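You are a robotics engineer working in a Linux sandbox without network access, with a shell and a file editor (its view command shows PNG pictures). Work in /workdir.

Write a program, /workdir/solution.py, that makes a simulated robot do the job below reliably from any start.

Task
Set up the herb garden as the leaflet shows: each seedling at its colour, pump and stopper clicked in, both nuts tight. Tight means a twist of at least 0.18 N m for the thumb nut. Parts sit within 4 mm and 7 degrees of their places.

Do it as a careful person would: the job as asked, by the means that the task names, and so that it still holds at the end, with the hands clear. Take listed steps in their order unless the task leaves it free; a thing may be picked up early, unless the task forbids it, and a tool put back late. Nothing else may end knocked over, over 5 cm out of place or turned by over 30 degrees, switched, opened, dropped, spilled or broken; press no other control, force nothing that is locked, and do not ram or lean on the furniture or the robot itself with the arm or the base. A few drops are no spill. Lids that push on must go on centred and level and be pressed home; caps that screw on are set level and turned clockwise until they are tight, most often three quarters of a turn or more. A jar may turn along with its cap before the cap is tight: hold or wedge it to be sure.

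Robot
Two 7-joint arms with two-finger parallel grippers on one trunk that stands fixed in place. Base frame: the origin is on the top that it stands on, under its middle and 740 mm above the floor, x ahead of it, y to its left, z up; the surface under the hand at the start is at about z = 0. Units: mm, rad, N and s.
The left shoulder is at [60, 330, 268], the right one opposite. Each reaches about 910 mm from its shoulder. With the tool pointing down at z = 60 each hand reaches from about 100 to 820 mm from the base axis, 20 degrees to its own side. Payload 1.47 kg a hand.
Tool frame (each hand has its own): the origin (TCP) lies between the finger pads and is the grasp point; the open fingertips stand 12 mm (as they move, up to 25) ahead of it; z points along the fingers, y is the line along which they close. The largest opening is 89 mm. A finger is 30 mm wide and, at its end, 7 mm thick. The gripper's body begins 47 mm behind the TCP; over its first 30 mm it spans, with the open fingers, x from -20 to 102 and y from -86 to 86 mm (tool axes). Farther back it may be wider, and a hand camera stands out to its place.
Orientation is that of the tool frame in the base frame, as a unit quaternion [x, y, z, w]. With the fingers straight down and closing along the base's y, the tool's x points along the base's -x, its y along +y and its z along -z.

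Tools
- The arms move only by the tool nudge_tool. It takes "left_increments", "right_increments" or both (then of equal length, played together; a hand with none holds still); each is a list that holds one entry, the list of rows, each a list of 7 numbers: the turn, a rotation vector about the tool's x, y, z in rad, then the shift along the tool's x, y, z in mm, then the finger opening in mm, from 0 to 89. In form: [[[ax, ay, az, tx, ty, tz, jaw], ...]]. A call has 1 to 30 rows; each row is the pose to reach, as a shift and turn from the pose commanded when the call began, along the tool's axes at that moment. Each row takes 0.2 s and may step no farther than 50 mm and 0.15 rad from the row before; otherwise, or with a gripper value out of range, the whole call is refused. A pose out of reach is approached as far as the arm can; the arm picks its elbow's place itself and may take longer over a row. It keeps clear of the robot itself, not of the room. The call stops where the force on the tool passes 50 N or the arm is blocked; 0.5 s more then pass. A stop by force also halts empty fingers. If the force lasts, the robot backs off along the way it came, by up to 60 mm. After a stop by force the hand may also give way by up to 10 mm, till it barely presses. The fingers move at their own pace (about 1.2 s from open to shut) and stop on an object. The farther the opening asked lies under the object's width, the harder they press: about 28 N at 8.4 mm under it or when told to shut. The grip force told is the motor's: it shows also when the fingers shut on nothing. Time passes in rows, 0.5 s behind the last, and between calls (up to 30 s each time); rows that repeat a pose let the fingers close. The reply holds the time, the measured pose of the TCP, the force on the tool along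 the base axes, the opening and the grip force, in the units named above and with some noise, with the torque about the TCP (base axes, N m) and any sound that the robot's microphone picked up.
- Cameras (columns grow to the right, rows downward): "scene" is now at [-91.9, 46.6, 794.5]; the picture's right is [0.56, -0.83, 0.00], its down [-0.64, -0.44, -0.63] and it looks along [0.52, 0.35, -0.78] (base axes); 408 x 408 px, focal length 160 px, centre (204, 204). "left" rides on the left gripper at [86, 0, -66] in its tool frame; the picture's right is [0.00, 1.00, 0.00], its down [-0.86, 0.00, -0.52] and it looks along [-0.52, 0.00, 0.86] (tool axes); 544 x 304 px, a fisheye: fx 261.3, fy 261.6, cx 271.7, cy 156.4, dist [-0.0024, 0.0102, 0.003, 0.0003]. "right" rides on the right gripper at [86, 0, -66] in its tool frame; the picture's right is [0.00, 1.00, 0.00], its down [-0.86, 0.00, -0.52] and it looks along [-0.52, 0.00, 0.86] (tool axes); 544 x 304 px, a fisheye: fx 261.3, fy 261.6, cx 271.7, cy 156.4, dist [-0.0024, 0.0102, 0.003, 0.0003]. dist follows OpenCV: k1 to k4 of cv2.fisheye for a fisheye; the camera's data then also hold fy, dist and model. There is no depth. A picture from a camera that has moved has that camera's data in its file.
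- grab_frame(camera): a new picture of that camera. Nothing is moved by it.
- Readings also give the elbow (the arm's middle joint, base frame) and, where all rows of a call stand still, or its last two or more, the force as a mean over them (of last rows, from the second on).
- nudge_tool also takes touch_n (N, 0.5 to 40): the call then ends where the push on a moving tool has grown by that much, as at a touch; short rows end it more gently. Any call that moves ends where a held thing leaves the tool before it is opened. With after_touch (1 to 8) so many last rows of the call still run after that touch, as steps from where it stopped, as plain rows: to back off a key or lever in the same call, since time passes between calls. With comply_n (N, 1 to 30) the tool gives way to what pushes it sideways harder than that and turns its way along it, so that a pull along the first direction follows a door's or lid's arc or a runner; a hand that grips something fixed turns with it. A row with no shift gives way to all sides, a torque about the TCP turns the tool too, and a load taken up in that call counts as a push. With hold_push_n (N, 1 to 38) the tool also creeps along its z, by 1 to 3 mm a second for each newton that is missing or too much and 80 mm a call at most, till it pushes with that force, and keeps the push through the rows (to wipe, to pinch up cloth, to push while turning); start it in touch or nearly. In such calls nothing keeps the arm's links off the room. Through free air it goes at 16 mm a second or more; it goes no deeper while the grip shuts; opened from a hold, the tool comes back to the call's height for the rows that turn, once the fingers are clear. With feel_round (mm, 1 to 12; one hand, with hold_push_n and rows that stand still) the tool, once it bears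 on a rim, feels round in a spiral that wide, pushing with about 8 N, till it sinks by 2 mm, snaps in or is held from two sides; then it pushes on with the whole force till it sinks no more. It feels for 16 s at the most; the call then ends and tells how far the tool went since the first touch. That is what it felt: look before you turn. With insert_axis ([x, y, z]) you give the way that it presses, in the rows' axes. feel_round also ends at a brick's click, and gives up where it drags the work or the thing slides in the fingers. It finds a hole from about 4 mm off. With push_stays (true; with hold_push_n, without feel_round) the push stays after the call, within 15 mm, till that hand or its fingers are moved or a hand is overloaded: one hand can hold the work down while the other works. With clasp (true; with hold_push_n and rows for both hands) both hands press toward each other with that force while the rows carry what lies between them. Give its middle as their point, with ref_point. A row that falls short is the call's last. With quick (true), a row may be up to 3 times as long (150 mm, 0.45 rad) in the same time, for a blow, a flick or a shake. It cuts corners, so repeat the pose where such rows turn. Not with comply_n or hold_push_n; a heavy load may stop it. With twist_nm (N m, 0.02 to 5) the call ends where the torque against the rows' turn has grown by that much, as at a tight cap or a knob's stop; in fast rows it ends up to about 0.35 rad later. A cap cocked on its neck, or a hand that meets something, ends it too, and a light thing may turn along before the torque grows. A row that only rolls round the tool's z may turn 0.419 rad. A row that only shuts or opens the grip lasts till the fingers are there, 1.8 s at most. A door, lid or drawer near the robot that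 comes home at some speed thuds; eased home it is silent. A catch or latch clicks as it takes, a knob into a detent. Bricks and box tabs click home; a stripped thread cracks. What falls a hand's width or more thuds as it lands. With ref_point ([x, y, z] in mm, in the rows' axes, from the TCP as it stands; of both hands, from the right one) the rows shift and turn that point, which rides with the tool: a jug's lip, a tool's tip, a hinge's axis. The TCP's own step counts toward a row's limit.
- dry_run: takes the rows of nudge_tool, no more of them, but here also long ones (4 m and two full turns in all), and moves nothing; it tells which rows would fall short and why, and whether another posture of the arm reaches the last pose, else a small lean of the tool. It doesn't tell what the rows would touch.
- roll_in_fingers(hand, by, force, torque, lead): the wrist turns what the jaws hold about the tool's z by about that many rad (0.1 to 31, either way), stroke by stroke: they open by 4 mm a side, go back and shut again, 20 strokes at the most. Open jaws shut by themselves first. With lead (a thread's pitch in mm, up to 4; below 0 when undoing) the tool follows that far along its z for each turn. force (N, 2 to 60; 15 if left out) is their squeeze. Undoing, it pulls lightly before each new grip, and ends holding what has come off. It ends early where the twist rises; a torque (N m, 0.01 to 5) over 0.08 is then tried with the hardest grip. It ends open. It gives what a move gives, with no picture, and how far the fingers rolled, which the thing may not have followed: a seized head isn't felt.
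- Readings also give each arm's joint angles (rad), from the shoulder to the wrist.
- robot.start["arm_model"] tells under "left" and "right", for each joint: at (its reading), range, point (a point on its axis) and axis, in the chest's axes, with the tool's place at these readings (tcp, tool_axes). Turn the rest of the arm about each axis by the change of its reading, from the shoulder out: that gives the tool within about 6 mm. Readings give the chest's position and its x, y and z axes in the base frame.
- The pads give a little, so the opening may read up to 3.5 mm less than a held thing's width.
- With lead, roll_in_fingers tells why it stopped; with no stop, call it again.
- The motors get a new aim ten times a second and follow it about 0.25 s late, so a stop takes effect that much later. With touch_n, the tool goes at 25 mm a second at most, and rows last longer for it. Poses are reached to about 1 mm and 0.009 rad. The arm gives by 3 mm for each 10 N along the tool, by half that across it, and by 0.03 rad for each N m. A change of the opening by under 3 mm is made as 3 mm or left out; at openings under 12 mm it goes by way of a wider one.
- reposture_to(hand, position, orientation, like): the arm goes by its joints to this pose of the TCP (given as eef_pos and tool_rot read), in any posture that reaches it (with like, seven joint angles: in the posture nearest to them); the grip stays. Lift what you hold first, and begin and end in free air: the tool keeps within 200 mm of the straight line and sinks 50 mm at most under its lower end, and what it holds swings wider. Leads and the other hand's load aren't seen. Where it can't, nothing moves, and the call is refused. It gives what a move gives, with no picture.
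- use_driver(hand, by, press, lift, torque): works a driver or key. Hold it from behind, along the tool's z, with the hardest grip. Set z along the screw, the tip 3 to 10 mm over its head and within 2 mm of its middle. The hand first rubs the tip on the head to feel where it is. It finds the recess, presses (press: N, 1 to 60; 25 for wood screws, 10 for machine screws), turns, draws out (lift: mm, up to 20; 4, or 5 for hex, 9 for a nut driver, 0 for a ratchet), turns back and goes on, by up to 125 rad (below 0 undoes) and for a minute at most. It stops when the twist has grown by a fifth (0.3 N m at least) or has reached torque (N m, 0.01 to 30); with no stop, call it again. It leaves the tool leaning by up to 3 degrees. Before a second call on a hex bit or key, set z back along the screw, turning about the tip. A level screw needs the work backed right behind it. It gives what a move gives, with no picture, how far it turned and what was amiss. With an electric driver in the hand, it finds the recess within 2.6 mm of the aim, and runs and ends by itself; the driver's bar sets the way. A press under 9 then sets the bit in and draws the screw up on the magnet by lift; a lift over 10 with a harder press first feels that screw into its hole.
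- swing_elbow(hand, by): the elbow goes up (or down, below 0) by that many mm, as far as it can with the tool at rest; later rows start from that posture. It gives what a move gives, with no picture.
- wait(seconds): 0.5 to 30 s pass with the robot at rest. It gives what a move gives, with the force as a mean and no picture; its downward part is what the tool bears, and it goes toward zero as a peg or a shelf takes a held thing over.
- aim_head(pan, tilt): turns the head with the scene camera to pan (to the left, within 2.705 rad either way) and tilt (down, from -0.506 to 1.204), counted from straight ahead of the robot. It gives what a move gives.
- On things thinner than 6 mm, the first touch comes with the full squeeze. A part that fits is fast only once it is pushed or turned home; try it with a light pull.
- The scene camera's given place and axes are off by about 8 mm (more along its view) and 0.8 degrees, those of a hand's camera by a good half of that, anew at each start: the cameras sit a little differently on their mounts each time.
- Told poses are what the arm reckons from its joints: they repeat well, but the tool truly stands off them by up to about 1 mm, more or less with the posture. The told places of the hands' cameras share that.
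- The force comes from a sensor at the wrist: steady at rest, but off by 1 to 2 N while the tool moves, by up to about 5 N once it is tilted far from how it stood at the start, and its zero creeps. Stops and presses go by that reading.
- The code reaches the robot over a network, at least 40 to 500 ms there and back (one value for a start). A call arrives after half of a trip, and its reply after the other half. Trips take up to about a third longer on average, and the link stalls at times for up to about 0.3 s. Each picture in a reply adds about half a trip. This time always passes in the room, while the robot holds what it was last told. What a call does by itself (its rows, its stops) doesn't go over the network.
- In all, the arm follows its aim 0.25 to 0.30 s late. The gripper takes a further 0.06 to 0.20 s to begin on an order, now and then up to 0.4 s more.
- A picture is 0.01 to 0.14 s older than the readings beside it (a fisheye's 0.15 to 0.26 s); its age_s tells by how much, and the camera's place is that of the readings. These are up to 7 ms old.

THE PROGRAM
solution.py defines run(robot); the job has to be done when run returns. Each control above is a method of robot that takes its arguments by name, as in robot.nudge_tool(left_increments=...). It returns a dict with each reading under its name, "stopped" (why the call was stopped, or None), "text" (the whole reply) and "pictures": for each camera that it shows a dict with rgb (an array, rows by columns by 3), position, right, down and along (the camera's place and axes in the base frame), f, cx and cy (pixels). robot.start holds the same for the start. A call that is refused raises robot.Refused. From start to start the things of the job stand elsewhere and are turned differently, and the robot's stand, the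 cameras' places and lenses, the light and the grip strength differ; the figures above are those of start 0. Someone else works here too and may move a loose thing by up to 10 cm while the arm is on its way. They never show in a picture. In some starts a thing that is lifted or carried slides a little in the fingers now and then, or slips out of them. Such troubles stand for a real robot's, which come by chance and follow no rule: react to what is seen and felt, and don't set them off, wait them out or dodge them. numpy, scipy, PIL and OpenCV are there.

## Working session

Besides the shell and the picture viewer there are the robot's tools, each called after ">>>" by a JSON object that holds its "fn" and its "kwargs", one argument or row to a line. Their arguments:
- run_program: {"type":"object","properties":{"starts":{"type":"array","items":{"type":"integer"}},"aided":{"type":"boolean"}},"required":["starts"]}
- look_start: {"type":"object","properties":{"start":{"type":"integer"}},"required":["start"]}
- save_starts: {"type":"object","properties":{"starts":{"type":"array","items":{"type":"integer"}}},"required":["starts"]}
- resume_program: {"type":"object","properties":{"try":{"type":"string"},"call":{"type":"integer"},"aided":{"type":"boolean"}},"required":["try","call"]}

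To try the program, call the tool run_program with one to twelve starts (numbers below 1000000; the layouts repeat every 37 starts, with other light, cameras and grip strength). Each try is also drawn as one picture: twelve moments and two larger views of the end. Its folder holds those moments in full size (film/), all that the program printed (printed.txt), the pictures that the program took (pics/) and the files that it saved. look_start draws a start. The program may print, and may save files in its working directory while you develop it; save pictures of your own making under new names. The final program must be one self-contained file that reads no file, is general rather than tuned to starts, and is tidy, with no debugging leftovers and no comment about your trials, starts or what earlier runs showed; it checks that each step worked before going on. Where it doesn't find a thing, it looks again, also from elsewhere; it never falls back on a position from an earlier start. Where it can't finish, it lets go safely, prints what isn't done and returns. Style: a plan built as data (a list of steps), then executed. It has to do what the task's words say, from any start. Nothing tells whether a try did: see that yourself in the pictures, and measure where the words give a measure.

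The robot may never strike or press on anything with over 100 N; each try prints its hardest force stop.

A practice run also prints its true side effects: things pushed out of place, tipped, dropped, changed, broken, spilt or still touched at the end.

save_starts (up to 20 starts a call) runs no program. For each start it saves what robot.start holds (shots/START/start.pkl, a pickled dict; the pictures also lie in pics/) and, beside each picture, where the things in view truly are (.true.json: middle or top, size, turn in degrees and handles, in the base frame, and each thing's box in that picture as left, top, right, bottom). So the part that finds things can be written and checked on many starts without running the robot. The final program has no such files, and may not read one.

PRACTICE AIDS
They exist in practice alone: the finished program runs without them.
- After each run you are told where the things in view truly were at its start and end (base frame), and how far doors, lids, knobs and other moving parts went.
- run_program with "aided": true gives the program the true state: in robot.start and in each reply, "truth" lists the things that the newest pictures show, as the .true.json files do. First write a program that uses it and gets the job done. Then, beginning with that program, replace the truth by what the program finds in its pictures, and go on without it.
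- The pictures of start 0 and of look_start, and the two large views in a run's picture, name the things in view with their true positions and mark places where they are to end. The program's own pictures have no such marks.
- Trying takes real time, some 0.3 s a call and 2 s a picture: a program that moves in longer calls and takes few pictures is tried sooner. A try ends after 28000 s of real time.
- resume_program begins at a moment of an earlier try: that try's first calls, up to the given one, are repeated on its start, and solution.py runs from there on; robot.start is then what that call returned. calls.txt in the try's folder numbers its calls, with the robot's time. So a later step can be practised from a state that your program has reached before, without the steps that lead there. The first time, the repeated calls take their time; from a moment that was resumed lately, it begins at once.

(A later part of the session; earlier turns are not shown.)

>>> {"fn": "run_program", "kwargs": {
  "starts": [3,6,23,2]
}}

```text
start 3: the program ran to its end; ended at 1291 s after 640 calls; force stops 0; side effects: none; picture: runs/016_start3/film.png
truly, at the start (base frame, mm): herb garden tank middle [241.0, 78.0, 35.0], turned 120.0 degrees; planting deck middle [346.0, 347.0, 26.0], turned 1.0 degrees; net basket middle [58.0, -195.0, 26.0], turned -93.0 degrees; basil seedling middle [352.0, -355.0, 47.0], turned -90.0 degrees; net basket middle [394.0, -471.0, 26.0], turned -167.0 degrees; thyme seedling middle [244.0, -355.0, 47.0], turned -90.0 degrees; net basket middle [168.0, -217.0, 26.0], turned 27.0 degrees; mint seedling middle [515.0, -468.0, 43.0], turned 132.0 degrees; net basket middle [580.0, -257.0, 26.0], turned 104.0 degrees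; sage seedling middle [292.0, -257.0, 43.0], turned 125.0 degrees; lamp post middle [352.0, 450.0, 115.0], turned -85.0 degrees; lamp post middle [416.0, 456.0, 115.0], turned -85.0 degrees; grow lamp middle [434.0, 89.0, 22.0], turned -90.0 degrees; water pump middle [308.0, -150.0, 17.0], turned -31.0 degrees; thumb nut middle [480.0, -142.0, 10.0], turned -75.0 degrees; thumb nut middle [397.0, -159.0, 10.0], turned -21.0 degrees
truly, at the end (base frame, mm): herb garden tank middle [239.0, 80.0, 35.0], turned 119.0 degrees; planting deck middle [239.0, 80.0, 72.0], turned 120.0 degrees; net basket middle [199.0, 144.0, 52.0], turned -118.0 degrees; basil seedling middle [284.0, -7.0, 72.0], turned -29.0 degrees; net basket middle [258.0, 44.0, 52.0], turned -93.0 degrees; thyme seedling middle [257.0, 45.0, 72.0], turned 180.0 degrees; net basket middle [228.0, 93.0, 52.0], turned 33.0 degrees; mint seedling middle [228.0, 92.0, 72.0], turned -19.0 degrees; net basket middle [284.0, -6.0, 52.0], turned -60.0 degrees; sage seedling middle [199.0, 144.0, 72.0], turned 161.0 degrees; lamp post middle [157.0, 221.0, 115.0], turned -151.0 degrees; lamp post middle [424.0, 8.0, 13.0], turned 180.0 degrees; grow lamp middle [227.0, 77.0, 163.0], turned 116.0 degrees; water pump middle [308.0, -150.0, 17.0], turned -31.0 degrees; thumb nut middle [182.0, 370.0, 14.0], turned -122.0 degrees; thumb nut middle [650.0, -342.0, 10.0], turned 145.0 degrees
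pump Trouble('no hand can take the pump to its place')
post Trouble('it does not go in')
nut Trouble('the lamp is not where it was')

start 6: the program ran to its end; ended at 918 s after 543 calls; force stops 0; side effects: herb nut1 on the floor; picture: runs/016_start6/film.png
truly, at the start (base frame, mm): herb garden tank middle [272.0, -234.0, 35.0], turned -53.0 degrees; planting deck middle [216.0, 80.0, 26.0], turned 46.0 degrees; net basket middle [469.0, -474.0, 26.0], turned 144.0 degrees; basil seedling middle [776.0, -487.0, 43.0], turned -115.0 degrees; net basket middle [486.0, -577.0, 26.0], turned -95.0 degrees; thyme seedling middle [636.0, -503.0, 47.0], turned -45.0 degrees; net basket middle [670.0, -574.0, 26.0], turned -162.0 degrees; mint seedling middle [847.0, -376.0, 43.0], turned -109.0 degrees; net basket middle [576.0, -352.0, 26.0], turned -71.0 degrees; sage seedling middle [674.0, -465.0, 47.0], turned -45.0 degrees; lamp post middle [138.0, 146.0, 115.0], turned -49.0 degrees; lamp post middle [186.0, 188.0, 115.0], turned -49.0 degrees; grow lamp middle [486.0, -71.0, 22.0], turned -47.0 degrees; water pump middle [519.0, -387.0, 17.0], turned 130.0 degrees; thumb nut middle [636.0, -289.0, 10.0], turned -104.0 degrees; thumb nut middle [673.0, -230.0, 10.0], turned 63.0 degrees
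truly, at the end (base frame, mm): herb garden tank middle [268.0, -235.0, 35.0], turned -51.0 degrees; planting deck middle [268.0, -234.0, 72.0], turned -51.0 degrees; net basket middle [469.0, -474.0, 26.0], turned 144.0 degrees; basil seedling middle [209.0, -158.0, 72.0], turned 105.0 degrees; net basket middle [396.0, -612.0, 26.0], turned -98.0 degrees; thyme seedling middle [245.0, -201.0, 47.0], turned -22.0 degrees; net basket middle [317.0, -292.0, 52.0], turned -137.0 degrees; mint seedling middle [281.0, -250.0, 47.0], turned 136.0 degrees; net basket middle [209.0, -158.0, 52.0], turned -20.0 degrees; sage seedling middle [316.0, -292.0, 72.0], turned -19.0 degrees; lamp post middle [166.0, -108.0, 115.0], turned -51.0 degrees; lamp post middle [371.0, -362.0, 115.0], turned -141.0 degrees; grow lamp middle [270.0, -235.0, 204.0], turned -51.0 degrees; thumb nut middle [77.0, 1.0, 10.0], turned -169.0 degrees; thumb nut middle [-611.0, -1267.0, -727.0], turned -128.0 degrees; filler stopper middle [345.0, -329.0, 70.0], turned -51.0 degrees
stopper Trouble('the deck is not where it was')
basket Trouble('the fingers missed the basket')
basket Trouble('the basket is not where it was')
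post NoWay('the left hand fell short of [ 370. -361.  344.]')

start 23: the program ran to its end; ended at 1066 s after 578 calls; force stops 0; side effects: herb nut0 on the floor; picture: runs/016_start23/film.png
truly, at the start (base frame, mm): herb garden tank middle [130.0, 203.0, 35.0], turned 0.0 degrees; planting deck middle [285.0, 490.0, 25.0], turned 12.0 degrees; net basket middle [167.0, 62.0, 26.0], turned 0.0 degrees; basil seedling middle [352.0, -205.0, 47.0], turned -90.0 degrees; net basket middle [258.0, -134.0, 26.0], turned -104.0 degrees; thyme seedling middle [146.0, -237.0, 43.0], turned -88.0 degrees; net basket middle [536.0, -197.0, 26.0], turned 6.0 degrees; mint seedling middle [348.0, -340.0, 43.0], turned 25.0 degrees; net basket middle [415.0, -97.0, 26.0], turned 173.0 degrees; sage seedling middle [455.0, -262.0, 43.0], turned -179.0 degrees; lamp post middle [350.0, 655.0, 115.0], turned -124.0 degrees; lamp post middle [404.0, 620.0, 115.0], turned -124.0 degrees; grow lamp middle [439.0, 201.0, 19.0], turned 81.0 degrees; water pump middle [194.0, -103.0, 17.0], turned -95.0 degrees; thumb nut middle [472.0, -37.0, 10.0], turned -2.0 degrees; thumb nut middle [490.0, -90.0, 10.0], turned -148.0 degrees
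truly, at the end (base frame, mm): herb garden tank middle [94.0, 178.0, 35.0], turned 1.0 degrees; planting deck middle [95.0, 180.0, 72.0], turned 1.0 degrees; net basket middle [55.0, 181.0, 52.0], turned 18.0 degrees; basil seedling middle [-4.0, 181.0, 72.0], turned -135.0 degrees; net basket middle [114.0, 181.0, 52.0], turned -89.0 degrees; thyme seedling middle [146.0, -237.0, 43.0], turned -88.0 degrees; net basket middle [170.0, 183.0, 52.0], turned -145.0 degrees; mint seedling middle [114.0, 182.0, 72.0], turned 175.0 degrees; net basket middle [-3.0, 181.0, 52.0], turned 120.0 degrees; sage seedling middle [170.0, 184.0, 72.0], turned 151.0 degrees; lamp post middle [-69.0, 177.0, 115.0], turned -179.0 degrees; lamp post middle [295.0, 79.0, 8.0], turned -6.0 degrees; grow lamp middle [176.0, 87.0, 18.0], turned -177.0 degrees; water pump middle [194.0, -103.0, 17.0], turned -95.0 degrees; thumb nut middle [352.0, 151.0, 10.0], turned -131.0 degrees; filler stopper middle [217.0, 181.0, 70.0], turned 2.0 degrees
pump Trouble('the pump needs another grasp')
thyme NoWay('the left hand has no clear way to [ 154. -231.  156.]')
post Trouble('it does not go in')
lamp NoWay('the left hand fell short of [133. 204. 221.]')
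nut Trouble('the lamp is not where it was')
nut Trouble('the lamp is not where it was')

start 2: the program ran to its end; ended at 1068 s after 626 calls; force stops 1, the hardest at 60 N; side effects: none; picture: runs/016_start2/film.png
truly, at the start (base frame, mm): herb garden tank middle [297.0, 259.0, 35.0], turned -97.0 degrees; planting deck middle [386.0, 560.0, 26.0], turned -7.0 degrees; net basket middle [235.0, -62.0, 26.0], turned -10.0 degrees; basil seedling middle [360.0, -155.0, 47.0], turned -91.0 degrees; net basket middle [134.0, -43.0, 26.0], turned 179.0 degrees; thyme seedling middle [252.0, -153.0, 47.0], turned -91.0 degrees; net basket middle [333.0, -259.0, 26.0], turned -3.0 degrees; mint seedling middle [498.0, -197.0, 43.0], turned -147.0 degrees; net basket middle [544.0, -100.0, 26.0], turned -3.0 degrees; sage seedling middle [306.0, -154.0, 47.0], turned -91.0 degrees; lamp post middle [149.0, 682.0, 115.0], turned -61.0 degrees; lamp post middle [205.0, 713.0, 115.0], turned -61.0 degrees; grow lamp middle [452.0, 280.0, 22.0], turned 99.0 degrees; water pump middle [254.0, 22.0, 23.0], turned -58.0 degrees; thumb nut middle [401.0, 36.0, 10.0], turned -113.0 degrees; thumb nut middle [557.0, -20.0, 10.0], turned 93.0 degrees
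truly, at the end (base frame, mm): herb garden tank middle [296.0, 259.0, 35.0], turned -97.0 degrees; planting deck middle [296.0, 258.0, 72.0], turned -97.0 degrees; net basket middle [107.0, 152.0, 20.0], turned 61.0 degrees; basil seedling middle [328.0, 380.0, 82.0], turned -139.0 degrees; net basket middle [305.0, 353.0, 76.0], turned -97.0 degrees; thyme seedling middle [308.0, 300.0, 48.0], turned -70.0 degrees; net basket middle [295.0, 240.0, 52.0], turned 40.0 degrees; mint seedling middle [294.0, 239.0, 72.0], turned 131.0 degrees; net basket middle [288.0, 183.0, 52.0], turned -127.0 degrees; sage seedling middle [287.0, 182.0, 72.0], turned -67.0 degrees; lamp post middle [277.0, 97.0, 115.0], turned 83.0 degrees; lamp post middle [317.0, 422.0, 115.0], turned -97.0 degrees; grow lamp middle [298.0, 258.0, 204.0], turned 83.0 degrees; thumb nut middle [306.0, 48.0, 14.0], turned -129.0 degrees; thumb nut middle [301.0, 470.0, 10.0], turned 67.0 degrees; filler stopper middle [281.0, 137.0, 70.0], turned -97.0 degrees
basil Trouble('stopped in row 3 (right hand): the force on the tool passed its limit at 60 N (the readings are from after the stop); the commanded pose is n
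```

```bash
cd /workdir; cut -c1-250 runs/016_start2/notes.txt | sed 's/ sp\[.*//' 
```

```text
 109   220 STEP pump 45
 109   220 pick pump right c0.8 pitch 10 at [253.1 17.1 0.0]
 113   229 locate pump q0.59 n107 [-0.5 2.0 0.0][0.0 0.0 0.0] at [252.6 19.1 0.0]
 115   232 locate pump q0.57 n254 [0.0 0.4 0.0][0.0 0.0 0.0] at [252.7 19.4 0.0]
 118   239 gripped right p[253.6 20.9 43.8] F[0.7 0.2 0.2] M[-0.05 0.09 -0.01] w33.5 g24.6 off[-0.2 -0.5 -0.5] 
 120   243 lifted right p[253.7 20.9 116.5] F[0.7 0.4 -0.8] M[-0.06 0.08 -0.01] w33.5 g24.2 
 124   246 load pump q0.79 n125 [1.7 0.1 -1.1][0.2 -2.0 -0.0]
 124   246 locate tank q0.57 n203 [1.3 0.4 0.0][0.0 0.0 -0.0] at [297.5 257.2 0.0]
 126   248 load pump q0.43 n139 [4.7 -1.1 -5.0][-0.7 3.7 0.0]
 126   248 locate tank q0.40 n402 [-0.3 0.1 0.0][0.0 0.0 -0.1] at [297.6 257.4 0.0]
 130   254 lowered right p[286.0 148.8 57.2] F[0.7 0.4 0.3] M[-0.10 0.10 -0.02] w33.5 g24.1 off[0.7 0.9 3.7] 
 131   256 press right p[286.0 149.0 57.1] F[1.2 -0.2 3.8] M[-0.08 0.10 -0.03] w33.5 g24.7 off[0.7 1.1 3.6] {"right joints allow a turn about the tool's z of": [3.84, -3.316]}
 132   257 press right p[286.0 149.5 57.1] F[0.2 -0.7 7.3] M[-0.08 0.19 -0.01] w33.5 g24.1 off[0.7 1.6 3.6] {"right joints allow a turn about the tool's z of": [3.84, -3.316]}
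 133   259 press right p[286.1 149.6 57.0] F[-0.8 -2.5 11.3] M[-0.13 0.24 0.01] w33.5 g24.3 off[0.8 1.7 3.5] {"right joints allow a turn about the tool's z of": [3.84, -3.316]}
 134   260 press right p[286.6 150.1 57.0] F[-1.2 -3.6 14.8] M[-0.11 0.29 0.02] w33.5 g24.5 off[1.3 2.2 3.5] {"right joints allow a turn about the tool's z of": [3.84, -3.316]}
 135   261 press right p[286.7 150.2 57.0] F[-1.5 -4.0 18.0] M[-0.10 0.32 0.03] w33.5 g24.0 off[1.4 2.3 3.5] {"right joints allow a turn about the tool's z of": [3.84, -3.316]}
 136   263 press right p[286.9 150.5 56.9] F[-2.4 -5.8 22.0] M[-0.15 0.33 0.03] w33.5 g24.7 off[1.6 2.6 3.4] {"right joints allow a turn about the tool's z of": [3.84, -3.316]}
 137   264 press right p[287.5 151.8 56.7] F[-2.3 -6.8 25.5] M[-0.20 0.27 0.02] w33.5 g24.4 off[2.2 3.9 3.2] {"right joints allow a turn about the tool's z of": [3.84, -3.316]}
 138   266 press right p[287.5 151.9 56.7] F[-3.7 -7.4 28.9] M[-0.24 0.25 0.02] w33.5 g24.2 off[2.2 4.0 3.2] {"right joints allow a turn about the tool's z of": [3.84, -3.316]}
 139   267 eased right p[287.5 152.0 56.6] F[0.7 0.3 11.2] M[-0.02 0.15 -0.01] w33.5 g24.1 off[2.2 4.1 3.1] 
 140   269 eased right p[287.1 151.3 56.7] F[1.7 2.4 5.4] M[0.06 0.06 -0.03] w33.5 g24.7 off[1.8 3.4 3.2] 
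 141   270 eased right p[286.2 149.5 56.8] F[0.4 1.2 3.6] M[0.02 0.07 -0.01] w33.5 g24.8 off[0.9 1.6 3.3] 
 146   275 locate tank q0.70 n159 [-0.5 -0.3 0.0][0.0 0.0 0.1] at [297.5 258.0 0.0]
 146   275 locate pump q0.50 n81 [1.2 -0.2 -0.0][0.0 0.0 0.0] at [283.2 137.6 4.0]
 146   275 STEP deck 51
 146   275 pick deck left c1.7 pitch 0 at [385.7 559.3 26.0]
 154   288 locate deck q0.77 n524 [0.3 1.4 -12.0][0.0 0.4 0.3] at [386.2 560.6 14.0]
 156   290 locate deck q0.79 n1096 [0.2 -0.0 -0.2][-0.1 -0.1 0.0] at [386.5 560.5 13.8]
 159   295 gripped left p[392.1 601.3 53.0] F[-0.5 0.3 -0.2] M[-0.18 -0.18 -0.06] w12.1 g27.5 off[0.1 -0.6 0.4] 
 161   298 lifted left p[391.8 602.3 94.6] F[-0.2 0.6 -2.1] M[-0.04 -0.05 -0.01] w12.1 g27.1 
 165   302 load deck q0.77 n597 [0.5 -0.8 0.5][0.3 0.0 0.0]
 165   302 locate tank q0.00 n0 [0.0 0.0 0.0][0.0 0.0 0.0] at [297.5 258.0 0.0]
 167   304 load deck q0.62 n598 [0.3 0.0 0.0][0.2 -0.1 0.0]
 167   304 locate tank q0.73 n31 [-0.4 0.7 0.0][0.0 0.0 0.0] at [298.2 258.2 0.0]
 171   311 lowered left p[340.8 253.9 98.8] F[-0.2 0.4 -1.4] M[-0.14 -0.06 -0.02] w12.1 g27.4 off[0.2 0.1 2.4] 
 176   315 locate tank q0.79 n146 [-0.7 -0.5 0.0][0.0 0.0 -0.1] at [297.8 258.9 0.0]
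 176   315 locate deck q0.45 n493 [1.0 -0.3 0.0][0.0 0.0 0.2] at [297.4 258.0 58.0]
 176   315 STEP stopper 52
 176   315 pick stopper right c1.1 pitch 10 at [340.1 -46.9 0.0]
 185   331 locate stopper q0.79 n57 [3.1 4.7 0.0][0.0 0.0 111.9] at [338.6 -41.4 0.0]
 188   335 locate stopper q0.70 n136 [-0.1 -0.4 0.0][0.0 0.0 1.2] at [338.9 -41.1 0.0]
 191   340 gripped right p[341.4 -41.8 41.0] F[0.9 0.8 0.2] M[-0.11 0.11 0.03] w8.2 g27.8 off[0.2 0.0 0.3] 
 193   343 lifted right p[341.2 -41.6 85.0] F[0.9 0.7 0.0] M[-0.10 0.13 0.03] w8.2 g28.3 
 197   348 load stopper q0.60 n21 [1.9 -0.0 -1.9][-0.0 -0.8 -0.0]
 197   348 locate deck q0.39 n348 [1.2 0.8 0.0][0.0 0.0 -0.1] at [298.0 256.7 58.0]
 201   354 lowered right p[284.4 139.4 99.2] F[0.9 0.8 0.9] M[-0.12 0.11 -0.02] w8.2 g28.0 off[0.2 -0.0 2.0] 
 202   356 press right p[284.2 139.7 99.1] F[0.8 0.6 4.1] M[-0.17 0.10 -0.01] w8.2 g27.5 off[0.0 0.3 1.9] {"right joints allow a turn about the tool's z of": [3.84, -2.967]}
 203   357 press right p[284.1 139.7 99.0] F[1.0 -1.0 7.8] M[-0.26 0.13 -0.01] w8.2 g27.6 off[-0.1 0.3 1.8] {"right joints allow a turn about the tool's z of": [3.84, -2.967]}
 204   358 press right p[284.2 139.9 98.9] F[-0.3 -1.7 11.4] M[-0.28 0.17 -0.01] w8.2 g27.7 off[0.0 0.5 1.7] {"right joints allow a turn about the tool's z of": [3.84, -2.967]}
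 205   360 press right p[284.6 140.6 98.9] F[-0.9 -3.2 14.7] M[-0.31 0.19 -0.01] w8.2 g28.3 off[0.4 1.2 1.7] {"right joints allow a turn about the tool's z of": [3.84, -2.967]}
 206   361 press right p[284.7 141.1 98.0] F[-1.0 -3.5 17.1] M[-0.50 0.22 -0.02] w8.2 g27.8 off[0.5 1.7 0.8] {"right joints allow a turn about the tool's z of": [3.84, -2.967], 'heard': 'snap'}
 207   363 eased right p[284.6 141.0 98.0] F[2.5 2.5 6.5] M[-0.39 0.16 -0.01] w8.2 g27.1 off[0.4 1.6 0.8] 
 208   364 eased right p[283.8 139.9 98.0] F[0.8 1.2 4.5] M[-0.27 0.13 -0.03] w8.2 g27.5 off[-0.4 0.5 0.8] 
 209   365 eased right p[283.8 139.0 98.0] F[1.0 0.9 3.1] M[-0.23 0.12 -0.03] w8.2 g27.8 off[-0.4 -0.4 0.8] 
 214   369 locate deck q0.31 n192 [3.3 4.1 0.0][0.0 0.0 -3.0] at [301.8 252.9 58.0]
 214   369 locate stopper q0.91 n54 [-1.4 1.3 0.0][0.0 0.0 0.1] at [283.0 133.8 54.3]
 214   369 STEP basket 53
 214   369 pick basket left c0.4 pitch 10 at [133.8 -44.2 0.0]
 224   388 locate basket q0.92 n105 [0.4 0.6 0.0][0.0 0.0 0.0] at [134.2 -43.6 0.0]
 226   390 locate basket q0.85 n260 [-0.3 0.1 0.0][0.0 0.0 0.0] at [133.9 -43.5 0.0]
 229   395 gripped left p[134.6 -46.0 67.3] F[0.0 0.5 0.2] M[-0.09 0.01 0.00] w48.0 g18.3 off[0.2 -0.5 0.5] 
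 231   398 lifted left p[134.8 -45.5 109.1] F[-0.1 0.2 -0.9] M[-0.04 -0.02 -0.02] w48.0 g18.2 
 236   406 load basket q0.82 n154 [-1.7 0.7 1.1][-0.0 0.4 0.2]
 236   406 locate deck q0.21 n455 [-0.3 -2.1 0.0][0.0 0.0 -0.7] at [299.8 253.6 58.0]
 240   411 touched left p[321.2 350.2 133.1] F[-0.4 0.2 -0.1] M[-0.06 -0.03 0.00] w48.0 g18.2 off[-0.3 0.1 32.9] 
 245   415 locate deck q0.25 n424 [0.1 -0.8 0.0][0.0 0.0 -1.3] at [300.9 253.0 58.0]
 245   415 locate basket q0.41 n77 [2.7 -0.6 0.0][0.0 0.0 0.0] at [318.7 349.3 23.5]
 245   415 STEP basket 56
 245   415 pick basket right c1.0 pitch 10 at [233.0 -63.3 0.0]
 254   433 locate basket q0.38 n98 [5.6 5.5 0.0][0.0 0.0 0.0] at [238.6 -57.9 0.0]
 256   435 locate basket q0.37 n257 [0.5 -0.6 0.0][0.0 0.0 0.0] at [239.2 -58.5 0.0]
 259   440 gripped right p[240.5 -56.0 66.8] F[0.7 0.7 0.1] M[-0.10 0.10 -0.01] w47.6 g17.9 off[0.3 0.7 0.0] 
 261   443 lifted right p[240.5 -56.6 108.8] F[0.7 0.9 -0.4] M[-0.13 0.10 -0.01] w47.6 g18.3 
 266   449 load basket q0.67 n159 [4.3 0.3 -0.2][0.2 0.2 0.0]
 266   449 locate deck q0.20 n476 [-0.5 -0.9 0.0][0.0 0.0 -0.6] at [300.1 253.7 58.0]
 270   455 touched right p[318.0 289.4 132.3] F[0.9 1.1 0.1] M[-0.16 0.15 0.04] w47.6 g18.4 off[1.0 0.6 31.3] 
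 275   459 locate deck q0.27 n419 [-1.6 -4.8 0.0][0.0 0.0 1.7] at [296.5 255.4 58.0]
 275   459 locate basket q0.43 n76 [3.5 1.3 0.0][0.0 0.0 0.0] at [301.1 294.8 23.5]
 275   459 STEP basket 59
 275   459 pick basket left c1.0 pitch 10 at [331.6 -261.1 0.0]
 292   488 locate basket q0.87 n105 [0.7 1.7 0.0][0.0 0.0 0.0] at [332.3 -259.4 0.0]
 294   490 locate basket q0.74 n261 [-0.3 0.1 0.0][0.0 0.0 0.0] at [332.0 -259.3 0.0]
 297   495 gripped left p[332.6 -261.0 67.3] F[0.0 0.3 0.1] M[-0.06 -0.03 0.00] w46.8 g18.4 off[-0.5 0.1 0.5] 
 299   498 lifted left p[332.6 -261.4 108.7] F[0.3 0.7 -0.3] M[-0.12 0.03 0.01] w46.8 g17.9 
 304   505 load basket q0.72 n148 [3.0 1.4 -0.4][0.6 -2.2 -0.2]
 304   505 locate deck q0.21 n455 [1.1 3.1 0.0][0.0 0.0 -2.1] at [299.5 253.8 58.0]
 313   516 locate deck q0.45 n392 [-2.4 -1.5 0.0][0.0 0.0 2.7] at [295.4 258.1 58.0]
 313   516 locate basket q0.58 n87 [-0.4 1.3 0.0][0.0 0.0 -0.0] at [295.2 238.6 23.5]
 313   516 STEP basket 61
 313   516 pick basket right c0.2 pitch 0 at [541.8 -99.4 0.0]
 321   531 locate basket q0.95 n93 [2.1 -1.0 0.0][0.0 0.0 0.0] at [543.9 -100.4 0.0]
 323   534 locate basket q0.87 n240 [-0.1 0.1 0.0][0.0 0.0 0.0] at [543.8 -100.3 0.0]
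 326   540 gripped right p[544.4 -99.9 64.6] F[0.6 0.7 -0.4] M[-0.08 0.08 0.00] w48.0 g15.4 off[0.6 0.4 0.1] 
 328   542 lifted right p[544.3 -99.6 106.2] F[0.9 0.5 -0.7] M[-0.08 0.11 -0.01] w48.0 g16.7 
 332   549 load basket q0.80 n136 [3.8 -0.7 -1.6][-1.3 -2.6 -0.1]
 332   549 locate deck q0.57 n278 [1.6 1.4 0.0][0.0 0.0 0.0] at [296.6 256.3 58.0]
 340   559 locate deck q0.42 n280 [0.0 0.2 0.0][0.0 0.0 -0.1] at [296.8 256.2 58.0]
 340   559 locate basket q0.48 n85 [-0.6 -0.4 0.0][0.0 0.0 0.0] at [290.2 181.2 23.5]
 340   559 STEP basil 63
 340   559 pick basil right c1.0 pitch 10 at [359.5 -151.8 2.4]
 344   564 locate basil q0.49 n96 [-0.4 -4.3 0.3][0.0 0.0 0.0] at [359.0 -156.0 2.7]
 346   565 locate basil q0.51 n234 [-0.0 0.5 0.4][0.0 0.0 0.0] at [359.0 -155.5 3.1]
 349   571 gripped right p[361.0 -154.8 80.6] F[0.8 1.2 0.0] M[-0.17 0.09 0.01] w32.4 g17.7 off[0.0 -0.4 -0.3] 
 351   575 lifted right p[361.1 -154.4 147.2] F[1.2 0.9 -0.9] M[-0.14 0.17 0.00] w32.4 g17.7 
 356   582 load basil q0.68 n146 [-5.3 2.2 4.6][1.9 4.1 -0.1]
 356   582 locate deck q0.47 n198 [-2.9 -0.7 0.0][0.0 0.0 -0.1] at [296.4 259.2 58.0]
 360   588 FAIL stopped in row 3 (right hand): the force on the tool passed its limit at 60 N (the readings are from after the stop); the commanded pose is now the measured one
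 360   588 STEP thyme 64
 360   588 pick thyme left c1.2 pitch 10 at [247.3 -153.6 2.0]
 378   618 locate thyme q0.61 n93 [4.5 -0.4 0.2][0.0 0.0 0.0] at [251.8 -154.0 2.2]
 380   620 locate thyme q0.57 n227 [0.0 -0.0 0.6][0.0 0.0 0.0] at [251.8 -154.0 2.8]
 383   626 gripped left p[253.9 -155.5 81.0] F[-0.5 0.5 0.3] M[-0.12 -0.10 0.00] w32.4 g18.3 off[0.1 -0.3 0.4] 
 385   629 lifted left p[253.5 -155.3 147.6] F[-0.1 0.8 -0.6] M[-0.14 -0.03 -0.01] w32.4 g17.9 
 389   634 load thyme q0.49 n135 [6.6 -0.4 3.7][-1.4 -4.3 -0.1]
 389   634 locate deck q0.40 n254 [2.6 -1.5 0.0][0.0 0.0 -0.1] at [294.6 256.7 58.0]
 393   640 lowered left p[305.0 297.7 118.3] F[0.2 0.5 0.6] M[-0.11 -0.02 -0.01] w32.0 g16.5 off[-0.0 0.5 16.8] 
 394   647 felt left p[309.4 298.2 94.5] F[-0.4 0.8 0.6] M[-0.14 0.02 0.00] w32.0 g16.3 off[0.0 0.0 0.0] {'stopped': 'stopped in row 2 (left hand): it sank and bears again, or is held from two sides; the commanded pose is now the measured one', "left
 399   652 locate deck q0.56 n290 [-1.5 -2.1 0.0][0.0 0.0 1.2] at [292.7 258.5 58.0]
 399   652 locate thyme q0.14 n34 [-0.5 1.0 0.0][0.0 0.0 0.0] at [299.0 297.0 26.5]
 399   652 STEP mint 66
 399   652 pick mint right c0.8 pitch 0 at [497.9 -199.8 2.1]
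 407   667 locate mint q0.84 n91 [-0.0 2.4 0.3][0.0 0.0 0.0] at [498.0 -197.4 2.4]
 409   669 locate mint q0.80 n216 [-0.2 -0.1 -0.7][0.0 0.0 0.0] at [497.8 -197.6 1.7]
 412   675 gripped right p[498.2 -197.5 77.6] F[0.8 0.7 -0.5] M[-0.12 0.11 -0.01] w32.4 g18.6 off[0.4 0.1 0.3] 
 414   678 lifted right p[498.2 -197.6 143.9] F[1.0 0.9 -1.1] M[-0.13 0.12 -0.01] w32.4 g18.4 
 418   684 load mint q0.55 n137 [-1.5 0.7 0.0][0.9 2.2 0.1]
 418   684 locate deck q0.60 n262 [1.6 1.8 0.0][0.0 0.0 -0.1] at [294.3 256.7 58.0]
 422   691 lowered right p[295.2 240.0 106.6] F[1.0 1.7 0.2] M[-0.05 0.13 -0.01] w32.4 g17.9 off[0.1 0.5 4.2] 
 423   709 felt right p[294.8 239.9 105.8] F[1.9 1.6 7.2] M[-0.21 0.11 -0.04] w32.4 g18.0 off[0.0 0.0 0.0] {"right joints allow a turn about the tool's z of": [3.665, -3.142], 'the right tool went since the first touch': [-0.4, -0.1, -0.9]}
 425   711 lowered right p[295.1 239.5 105.8] F[0.8 0.7 0.3] M[-0.19 0.10 -0.01] w32.4 g18.7 off[0.3 -0.4 3.4] 
 426   728 felt right p[294.1 240.6 104.2] F[1.5 0.8 7.5] M[-0.19 0.08 0.03] w32.4 g16.2 off[0.0 0.0 0.0] {"right joints allow a turn about the tool's z of": [3.665, -3.142], 'the right tool went since the first touch': [-0.9, 0.0, -1.6]}
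 431   734 locate deck q0.47 n316 [0.1 1.2 0.0][0.0 0.0 -1.4] at [295.5 256.5 58.0]
 431   734 locate mint q0.65 n39 [0.7 -1.4 0.0][0.0 0.0 0.0] at [293.8 237.9 26.5]
 431   734 STEP sage 68
 431   734 pick sage right c1.0 pitch 10 at [304.0 -152.4 2.0]
 436   740 locate sage q0.49 n94 [1.0 -3.1 0.1][0.0 0.0 0.0] at [305.0 -155.5 2.0]
 438   742 locate sage q0.59 n231 [0.0 0.7 0.7][0.0 0.0 0.0] at [305.0 -154.9 2.7]
 441   748 gripped right p[307.7 -154.2 80.7] F[0.6 1.2 -0.5] M[-0.20 0.09 0.02] w32.4 g18.1 off[0.7 -0.5 0.1] 
 443   751 lifted right p[307.4 -154.3 147.4] F[0.9 1.2 -0.9] M[-0.18 0.14 0.00] w32.4 g18.3 
 448   758 load sage q0.67 n144 [-0.4 -0.9 0.3][-0.9 1.7 0.2]
 448   758 locate deck q0.57 n239 [-0.2 -1.4 0.0][0.0 0.0 0.0] at [294.2 256.9 58.0]
 450   763 lowered right p[290.1 185.3 105.8] F[0.7 1.1 -0.4] M[-0.15 0.09 0.01] w32.4 g18.0 off[1.0 0.1 1.7] 
 455   768 locate deck q0.42 n215 [1.3 1.4 0.0][0.0 0.0 -1.7] at [295.4 255.4 58.0]
 455   768 locate sage q0.59 n38 [-1.0 0.9 0.0][0.0 0.0 -0.0] at [287.1 180.2 26.5]
 455   768 STEP post 70
 455   768 pick post left c0.1 pitch 0 at [207.4 713.1 6.0]
 467   786 locate post q0.70 n145 [-6.7 1.4 0.1][1.3 2.1 10.4] at [200.6 712.8 6.0]
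 469   788 locate post q0.60 n335 [-2.8 0.3 -0.0][0.1 0.8 1.8] at [197.9 712.0 6.1]
 472   794 gripped left p[204.4 712.3 188.7] F[0.2 -0.1 0.5] M[-0.11 -0.04 -0.02] w16.0 g25.5 off[-0.2 -0.2 -0.0] 
 474   798 lifted left p[204.4 712.1 280.1] F[-0.1 0.5 -0.3] M[-0.12 -0.04 -0.02] w16.0 g25.0 
 477   801 load post q0.24 n135 [-4.7 0.6 0.1][0.2 1.3 0.0]
 477   801 locate tank q0.89 n203 [-2.8 0.5 0.0][0.0 0.0 1.9] at [296.8 259.0 0.0]
 479   803 load post q0.29 n139 [-4.6 1.9 -3.4][0.6 1.3 -0.1]
 479   803 locate tank q0.87 n412 [0.1 -0.2 0.0][0.0 0.0 0.0] at [296.6 259.0 0.0]
 485   818 lowered left p[316.3 422.3 188.5] F[-0.3 -0.7 0.4] M[-0.17 -0.03 -0.03] w16.0 g25.5 off[0.2 -0.1 -3.8] 
 490   823 locate tank q0.82 n204 [-0.1 0.3 0.0][0.0 0.0 0.0] at [296.9 259.1 0.0]
 490   823 locate post q0.41 n122 [0.4 0.2 -0.0][0.0 0.0 0.9] at [316.7 421.6 6.0]
 490   823 STEP post 71
 490   823 pick post left c0.1 pitch 0 at [152.3 681.6 6.1]
 495   830 locate post q0.67 n148 [-6.3 1.4 0.1][1.6 2.3 11.1] at [145.9 681.1 6.0]
 497   832 locate post q0.68 n327 [-0.6 0.8 -0.0][0.4 0.2 0.0] at [145.0 681.5 6.0]
 500   838 gripped left p[148.9 681.6 189.2] F[0.0 0.1 0.1] M[-0.10 -0.06 0.00] w16.0 g24.4 off[0.1 -0.1 0.4] 
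 502   842 lifted left p[148.8 681.9 280.7] F[-0.6 0.0 -0.8] M[-0.05 -0.10 -0.02] w16.0 g24.6 
 508   851 load post q0.39 n127 [-4.1 0.0 0.0][0.0 1.2 -0.2]
 508   851 locate tank q0.75 n195 [0.8 -0.5 0.0][0.0 0.0 0.1] at [296.3 258.4 0.0]
 510   853 load post q0.42 n127 [-0.1 0.0 1.0][-0.1 -0.2 -0.1]
 510   853 locate tank q0.69 n365 [-0.2 -0.2 0.0][0.0 0.0 0.1] at [296.1 258.6 0.0]
 514   864 lowered left p[277.4 95.4 189.3] F[0.6 0.9 0.0] M[0.03 -0.07 -0.02] w16.0 g24.3 off[-0.1 0.1 1.0] 
 519   870 locate tank q0.73 n199 [-0.2 -0.4 0.0][0.0 0.0 0.1] at [295.8 258.8 0.0]
 519   870 locate post q0.53 n124 [0.2 0.7 0.0][0.0 0.0 0.3] at [276.7 96.6 6.0]
 519   870 STEP lamp 72
 519   870 pick lamp right c0.4 pitch 10 at [451.2 273.9 25.7]
 532   891 locate lamp q0.91 n260 [6.4 -1.9 -12.3][-0.6 -0.8 -0.1] at [452.1 280.3 13.3]
 534   893 locate lamp q0.86 n440 [0.2 0.7 -0.9][2.1 0.4 -0.0] at [451.4 280.4 12.4]
 537   899 gripped right p[451.8 278.5 40.4] F[0.8 1.1 -1.1] M[0.13 0.05 -0.05] w46.0 g25.9 off[-0.6 -0.0 0.1] 
 539   902 lifted right p[452.5 278.5 86.2] F[0.8 0.9 -3.2] M[-0.09 0.12 0.02] w46.0 g25.3 
 543   906 load lamp q0.59 n94 [0.4 -0.6 0.8][-0.7 -2.0 -0.5]
 543   906 locate tank q0.00 n0 [0.0 -0.0 0.0][0.0 0.0 0.0] at [295.8 258.8 0.0]
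 545   908 load lamp q0.61 n96 [0.0 0.1 0.2][-0.8 0.3 -0.0]
 545   908 locate tank q0.00 n0 [0.0 -0.0 0.0][0.0 0.0 0.0] at [295.8 258.8 0.0]
 549   915 lowered right p[295.6 256.9 236.6] F[0.8 0.9 -1.1] M[0.27 0.04 0.02] w46.0 g25.6 off[0.2 0.4 13.6] 
 550   924 felt right p[300.3 256.7 222.6] F[0.1 0.7 -2.2] M[0.09 0.11 0.05] w46.0 g25.8 off[0.0 0.0 0.0] {'stopped': 'stopped in row 2 (right hand): it sank and bears again, or is held from two sides; the commanded pose is now the measured one', "ri
 555   928 locate tank q0.64 n134 [-0.0 0.6 0.0][0.0 0.0 -0.4] at [296.4 258.8 0.0]
 555   928 locate lamp q0.89 n251 [-1.9 1.5 0.0][0.0 0.0 0.1] at [298.1 260.5 196.0]
 555   928 STEP nut 73
 555   928 pick nut left c0.7 pitch 0 at [559.4 -24.7 0.0]
 569   950 locate nut q0.46 n60 [-0.7 -3.7 0.0][0.0 0.0 0.0] at [558.7 -28.4 0.0]
 571   952 locate nut q0.29 n145 [0.8 0.1 0.0][0.0 0.0 0.0] at [559.5 -28.3 0.0]
 574   956 gripped left p[559.8 -28.7 28.6] F[0.4 0.2 0.5] M[-0.08 0.02 -0.02] w27.3 g25.9 off[0.3 -0.4 0.2] 
 576   959 lifted left p[559.5 -28.2 75.8] F[0.1 0.3 0.1] M[-0.08 -0.01 -0.02] w27.3 g25.6 
 581   968 load nut q0.43 n60 [-6.4 0.7 -2.5][0.3 3.7 0.0]
 581   968 locate lamp q0.57 n180 [-0.2 -0.4 0.0][0.0 0.0 -0.4] at [297.7 260.8 196.0]
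 583   969 load nut q0.67 n60 [0.9 0.2 -0.9][0.2 -1.1 -0.1]
 583   969 locate lamp q0.52 n328 [-0.7 -0.1 0.0][0.0 0.0 -0.1] at [297.7 261.5 196.0]
 587   975 lowered left p[316.6 427.9 253.1] F[0.2 0.3 0.6] M[-0.08 0.02 -0.01] w27.3 g25.9 off[0.3 0.5 8.8] 
 588   996 rolled left p[316.9 427.9 249.9] F[0.3 0.5 0.1] M[-0.11 0.01 -0.02] w0.0 g14.2 off[0.6 0.5 5.6] {'stopped': 'the grip shut on nothing', 'heard': 'thud', 'fingers rolled': 3.142, 'strokes': 2} [ 0.48 -0.88 -0.61  2.54 -0.49  1.44 -0.51]
 593  1001 locate lamp q0.80 n183 [3.3 0.5 0.0][0.0 0.0 0.4] at [297.7 258.2 196.0]
 593  1001 locate nut q0.16 n62 [-1.4 3.0 0.0][0.0 0.0 -0.0] at [317.5 417.6 212.0]
 593  1001 STEP nut 75
 593  1001 pick nut right c1.0 pitch 0 at [399.1 32.6 0.0]
 603  1018 locate nut q0.46 n60 [9.6 5.2 0.0][0.0 0.0 0.0] at [408.7 37.8 0.0]
 605  1020 locate nut q0.34 n147 [0.3 -0.2 0.0][0.0 0.0 0.0] at [409.0 37.6 0.0]
 608  1025 gripped right p[408.8 38.2 29.4] F[0.4 0.4 -0.7] M[-0.04 0.06 0.00] w27.7 g26.9 off[-0.2 0.6 1.0] 
 610  1028 lifted right p[409.4 37.9 76.0] F[0.9 0.7 -0.9] M[-0.10 0.12 -0.01] w27.7 g27.3 
 614  1035 load nut q0.58 n69 [-3.1 0.5 -5.0][0.3 3.3 0.0]
 614  1035 locate lamp q0.65 n174 [-0.3 0.6 0.0][0.0 0.0 0.2] at [298.4 258.4 196.0]
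 616  1037 load nut q0.60 n67 [0.4 0.1 0.1][0.0 -4.0 0.0]
 616  1037 locate lamp q0.60 n320 [0.0 0.1 0.0][0.0 0.0 0.0] at [298.5 258.4 196.0]
 620  1043 lowered right p[276.2 94.9 253.4] F[0.9 0.7 -0.5] M[-0.10 0.11 0.00] w27.7 g27.0 off[0.5 0.0 7.1] 
 621  1063 rolled right p[275.8 95.5 250.6] F[0.8 0.6 -1.0] M[-0.07 0.11 0.00] w0.0 g18.1 off[0.1 0.6 4.3] {'stopped': 'the grip shut on nothing', 'heard': 'thud', 'fingers rolled': 1.92, 'strokes': 2} [ 0.83 -0.    0.27  1.98  0.01  1.15 -0.52]
 626  1068 locate lamp q0.90 n71 [1.1 -0.1 0.0][0.0 0.0 -0.2] at [298.3 257.3 196.0]
 626  1068 locate nut q0.07 n62 [-2.0 -5.2 0.0][0.0 0.0 -0.0] at [277.6 101.1 211.8]
```

```bash
cd /workdir; for r in 3 6 23; do echo == $r; grep -E "lowered|felt|rolled|snap|FAIL|stood|touched" runs/016_start$r/notes.txt | sed -E 's/ M\[[^]]*\]//; s/ p\[[^]]*\]//; s/"(left|right) joints allow[^]]*\],?//; s/; the commanded pose is now the measured one//; s/stopped in row . \((left|right) hand\)://' | cut -c1-210; done
```

```text
== 3
 150   345 FAIL no hand can take the pump to its place
 175   400 stood left F[-0.1 -0.5 -0.3] w11.9 g26.5 off[-0.5 -0.1 11.2] 
 198   438 lowered left F[0.5 -0.1 -1.7] w11.9 g27.8 off[0.1 -0.2 11.5] 
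 199   443 felt left F[-0.2 0.5 0.7] w11.9 g28.2 off[0.0 0.0 0.0] {'stopped': ' it sank and bears again, or is held from two sides',  'the left tool went since the first touch': [-1.6, 2.0, -9.9], 'stopped in r
 227   491 lowered right F[-0.1 -0.4 0.6] w8.1 g27.2 off[-0.1 0.4 10.6] 
 228   495 felt right F[0.0 -0.5 1.1] w8.1 g28.6 off[0.0 0.0 0.0] {'stopped': ' it sank and bears again, or is held from two sides',  'the right tool went since the first touch': [-0.6, -2.4, -7.7], 'stopped in
 236   508 press right F[-1.7 -9.4 25.0] w8.1 g28.1 off[1.2 1.0 1.2] { 'heard': 'snap'}
 368   715 lowered right F[0.1 -0.5 0.7] w32.4 g18.2 off[0.1 0.2 3.8] 
 369   733 felt right F[1.9 -1.2 7.8] w32.4 g17.3 off[0.0 0.0 0.0] { 'the right tool went since the first touch': [-0.6, -0.2, -0.9]}
 401   787 lowered left F[0.7 0.3 -0.1] w32.4 g18.2 off[0.2 -0.2 2.0] 
 431   841 lowered right F[0.0 -0.2 0.4] w32.4 g18.2 off[0.1 -0.3 2.3] 
 465   900 lowered left F[0.8 0.0 -0.6] w32.4 g17.6 off[-0.0 -0.6 5.0] 
 466   918 felt left F[0.4 3.0 9.6] w32.4 g16.9 off[0.0 0.0 0.0] { 'the left tool went since the first touch': [-0.3, -0.7, -1.1]}
 468   920 lowered left F[0.8 0.3 0.0] w32.4 g17.3 off[-0.3 0.5 3.6] 
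 469   938 felt left F[1.6 0.9 6.2] w32.4 g17.9 off[0.0 0.0 0.0] { 'the left tool went since the first touch': [-0.1, -0.2, -1.5]}
 496   978 lowered left F[0.6 0.2 -0.1] w15.9 g23.4 off[0.2 -0.4 53.3] 
 497   996 felt left F[1.8 0.4 6.0] w15.9 g23.2 off[0.0 0.0 0.0] { 'the left tool went since the first touch': [-1.5, -0.2, -1.4]}
 501  1001 lowered left F[0.5 0.0 -0.5] w15.9 g23.9 off[-0.2 0.6 52.1] 
 502  1019 felt left F[1.9 0.8 6.8] w15.9 g23.3 off[0.0 0.0 0.0] { 'the left tool went since the first touch': [0.0, -0.7, -1.4]}
 505  1023 FAIL it does not go in
 529  1067 lowered left F[0.7 0.9 -0.8] w15.9 g24.6 off[0.0 -0.1 1.1] 
 562  1125 lowered right F[-0.1 0.0 -2.1] w46.4 g26.2 off[-0.0 -0.5 -5.2] 
 601  1187 lowered left F[0.9 0.2 -0.2] w27.5 g26.7 off[0.4 0.1 6.9] 
 602  1210 rolled left F[1.1 0.2 -0.7] w0.0 g20.1 off[0.7 0.6 4.1] {'stopped': 'the grip shut on nothing', 'heard': 'thud', 'fingers rolled': 5.061, 'strokes': 2} [ 1.26 -1.32 -0.25  2.79 -0.22  1.7  -1.01]
 607  1215 FAIL the lamp is not where it was
 634  1264 lowered right F[0.0 -0.4 -0.4] w27.5 g26.3 off[0.4 -0.0 -4.7] 
 635  1285 rolled right F[-0.1 -0.5 -0.4] w0.0 g18.6 off[0.3 1.4 -8.8] {'stopped': 'the grip shut on nothing', 'heard': 'thud', 'fingers rolled': 2.793, 'strokes': 2} [ 0.74 -0.32  0.06  2.34  0.02  1.1  -0.33]
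== 6
 124   241 stood right F[1.7 0.4 -2.2] w33.8 g25.0 off[-0.1 -0.0 0.8] 
 151   282 lowered left F[0.2 0.0 1.3] w33.8 g24.4 off[0.4 -1.6 0.4] 
 190   334 lowered left F[-0.2 1.1 1.6] w12.2 g28.1 off[0.1 0.0 4.0] 
 191   351 felt left F[0.1 -2.3 6.0] w12.2 g28.0 off[0.0 0.0 0.0] { 'the left tool went since the first touch': [-6.9, 2.3, -5.5]}
 221   396 lowered right F[0.0 0.0 0.2] w8.0 g27.7 off[0.1 0.3 2.0] 
 224   400 press right F[-5.3 -0.9 13.9] w8.0 g28.1 off[0.4 -0.1 0.5] { 'heard': 'snap'}
 230   406 FAIL the deck is not where it was
 264   456 FAIL the fingers missed the basket
 267   459 FAIL the basket is not where it was
 314   527 lowered right F[0.2 -0.4 0.7] w32.3 g17.1 off[0.3 0.3 4.1] 
 315   544 felt right F[0.2 -0.2 7.7] w32.3 g18.1 off[0.0 0.0 0.0] { 'the right tool went since the first touch': [0.4, -1.3, -1.9]}
 341   582 lowered right F[0.3 -0.2 -0.1] w32.3 g17.6 off[-0.2 0.5 -5.1] 
 368   620 lowered right F[0.4 -0.2 -0.1] w32.3 g17.6 off[0.3 -0.1 -4.6] 
 393   655 lowered right F[0.4 -0.3 -0.7] w32.3 g18.1 off[-0.1 0.1 0.9] 
 422   701 lowered left F[-0.2 0.5 -0.2] w16.0 g27.3 off[-0.0 -0.1 1.8] 
 451   747 lowered left F[0.1 -0.1 1.4] w16.0 g24.5 off[-0.1 -0.0 -0.6] 
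 455   752 FAIL the left hand fell short of [ 370. -361.  344.]
 477   782 lowered left F[0.2 0.1 -0.8] w46.0 g26.2 off[0.2 -0.1 14.4] 
 478   791 felt left F[-0.2 0.4 0.7] w46.0 g26.5 off[0.0 0.0 0.0] {'stopped': ' it sank and bears again, or is held from two sides',  'the left tool went since the first touch': [4.3, 1.9, -14.4], 'stopped in r
 508   830 lowered right F[-1.0 -0.3 1.4] w28.1 g27.3 off[0.8 -0.3 14.2] 
 509   852 rolled right F[-0.7 -0.1 0.8] w0.0 g22.6 off[0.1 0.2 12.2] {'stopped': 'the grip shut on nothing', 'heard': 'thud, thud, thud', 'fingers rolled': 4.014, 'strokes': 2} [-0.86 -0.8   0.6   2.54  0.48  
 537   891 lowered right F[0.2 -0.9 -0.1] w27.7 g26.9 off[0.2 0.6 2.2] 
 538   914 rolled right F[0.0 -0.3 -0.2] w0.0 g15.3 off[-1.6 0.9 0.6] {'stopped': 'the grip shut on nothing', 'heard': 'thud', 'fingers rolled': 5.411, 'strokes': 2} [ 0.66 -0.78  0.3   2.57  0.28  1.46 -0.47]
== 23
 126   253 FAIL the pump needs another grasp
 152   291 lowered left F[-0.1 -0.1 -1.7] w12.1 g26.2 off[0.5 -0.2 10.9] 
 153   295 felt left F[-0.5 0.4 0.9] w12.1 g27.0 off[0.0 0.0 0.0] {'stopped': ' it sank and bears again, or is held from two sides',  'the left tool went since the first touch': [-1.6, -0.2, -6.9], 'stopped in 
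 182   337 lowered right F[0.8 0.3 -0.3] w7.9 g27.9 off[0.1 1.2 10.7] 
 183   355 felt right F[2.7 0.4 6.6] w7.9 g28.0 off[0.0 0.0 0.0] { 'the right tool went since the first touch': [-0.3, 0.0, 0.0]}
 185   358 press right F[1.8 -3.3 12.8] w7.9 g27.9 off[1.0 1.0 2.0] { 'heard': 'snap'}
 348   598 lowered left F[0.4 -0.5 0.3] w32.3 g18.3 off[0.0 -0.6 4.1] 
 349   615 felt left F[1.4 1.1 8.5] w32.3 g18.3 off[0.0 0.0 0.0] { 'the left tool went since the first touch': [0.0, -0.6, -0.8]}
 351   617 lowered left F[0.3 0.1 0.2] w32.3 g17.2 off[-0.2 0.0 3.2] 
 352   634 felt left F[1.2 -1.0 5.2] w32.3 g17.4 off[0.0 0.0 0.0] { 'the left tool went since the first touch': [-0.9, -0.1, -0.9]}
 358   641 FAIL the left hand has no clear way to [ 154. -231.  156.]
 381   679 lowered left F[0.2 0.3 0.3] w32.3 g17.6 off[0.6 -0.3 3.6] 
 382   696 felt left F[2.2 1.9 8.3] w32.3 g18.0 off[0.0 0.0 0.0] { 'the left tool went since the first touch': [-0.5, -1.5, -1.2]}
 410   742 lowered right F[0.7 0.3 -0.3] w32.3 g18.0 off[0.2 1.3 1.5] 
 449   805 lowered left F[0.4 0.6 0.5] w16.1 g24.1 off[0.1 0.1 -0.5] 
 480   850 lowered left F[0.1 0.1 0.2] w16.1 g24.6 off[0.3 0.5 51.0] 
 481   867 felt left F[-0.7 -1.7 6.9] w16.1 g24.3 off[0.0 0.0 0.0] { 'the left tool went since the first touch': [0.2, 0.6, -1.3]}
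 483   869 lowered left F[0.0 -0.2 0.6] w16.1 g23.9 off[-0.2 0.7 49.7] 
 484   887 felt left F[-0.8 -0.2 7.8] w16.1 g24.7 off[0.0 0.0 0.0] { 'the left tool went since the first touch': [0.0, -0.1, -1.3]}
 487   891 FAIL it does not go in
 512   929 lowered left F[0.7 -1.4 -2.0] w46.0 g26.7 off[0.2 0.1 4.8] 
 513   938 felt left F[1.1 0.4 7.5] w46.0 g26.4 off[0.0 0.0 0.0] { 'the left tool went since the first touch': [6.6, -1.8, -54.2]}
 516   941 FAIL the left hand fell short of [133. 204. 221.]
 540   975 lowered left F[0.1 -0.2 -0.2] w27.5 g28.0 off[-0.6 0.2 -4.7] 
 541   997 rolled left F[-0.1 -0.2 -0.1] w0.0 g16.1 off[0.2 -0.4 -8.8] {'stopped': 'the grip shut on nothing', 'heard': 'thud', 'fingers rolled': 3.665, 'strokes': 2} [ 0.99 -0.89 -0.37  2.79 -0.42  1.11 -0.44]
 546  1001 FAIL the lamp is not where it was
 572  1040 lowered left F[0.4 -0.5 0.6] w27.3 g25.6 off[-0.6 -1.1 14.5] 
 573  1061 rolled left F[-0.3 -0.5 0.2] w0.0 g18.7 off[-2.5 -6.4 17.4] {'stopped': 'the grip shut on nothing', 'heard': 'thud', 'fingers rolled': 1.571, 'strokes': 2} [ 1.78 -1.3   0.5   2.93  0.32  1.52  0.54]
 578  1066 FAIL the lamp is not where it was
```

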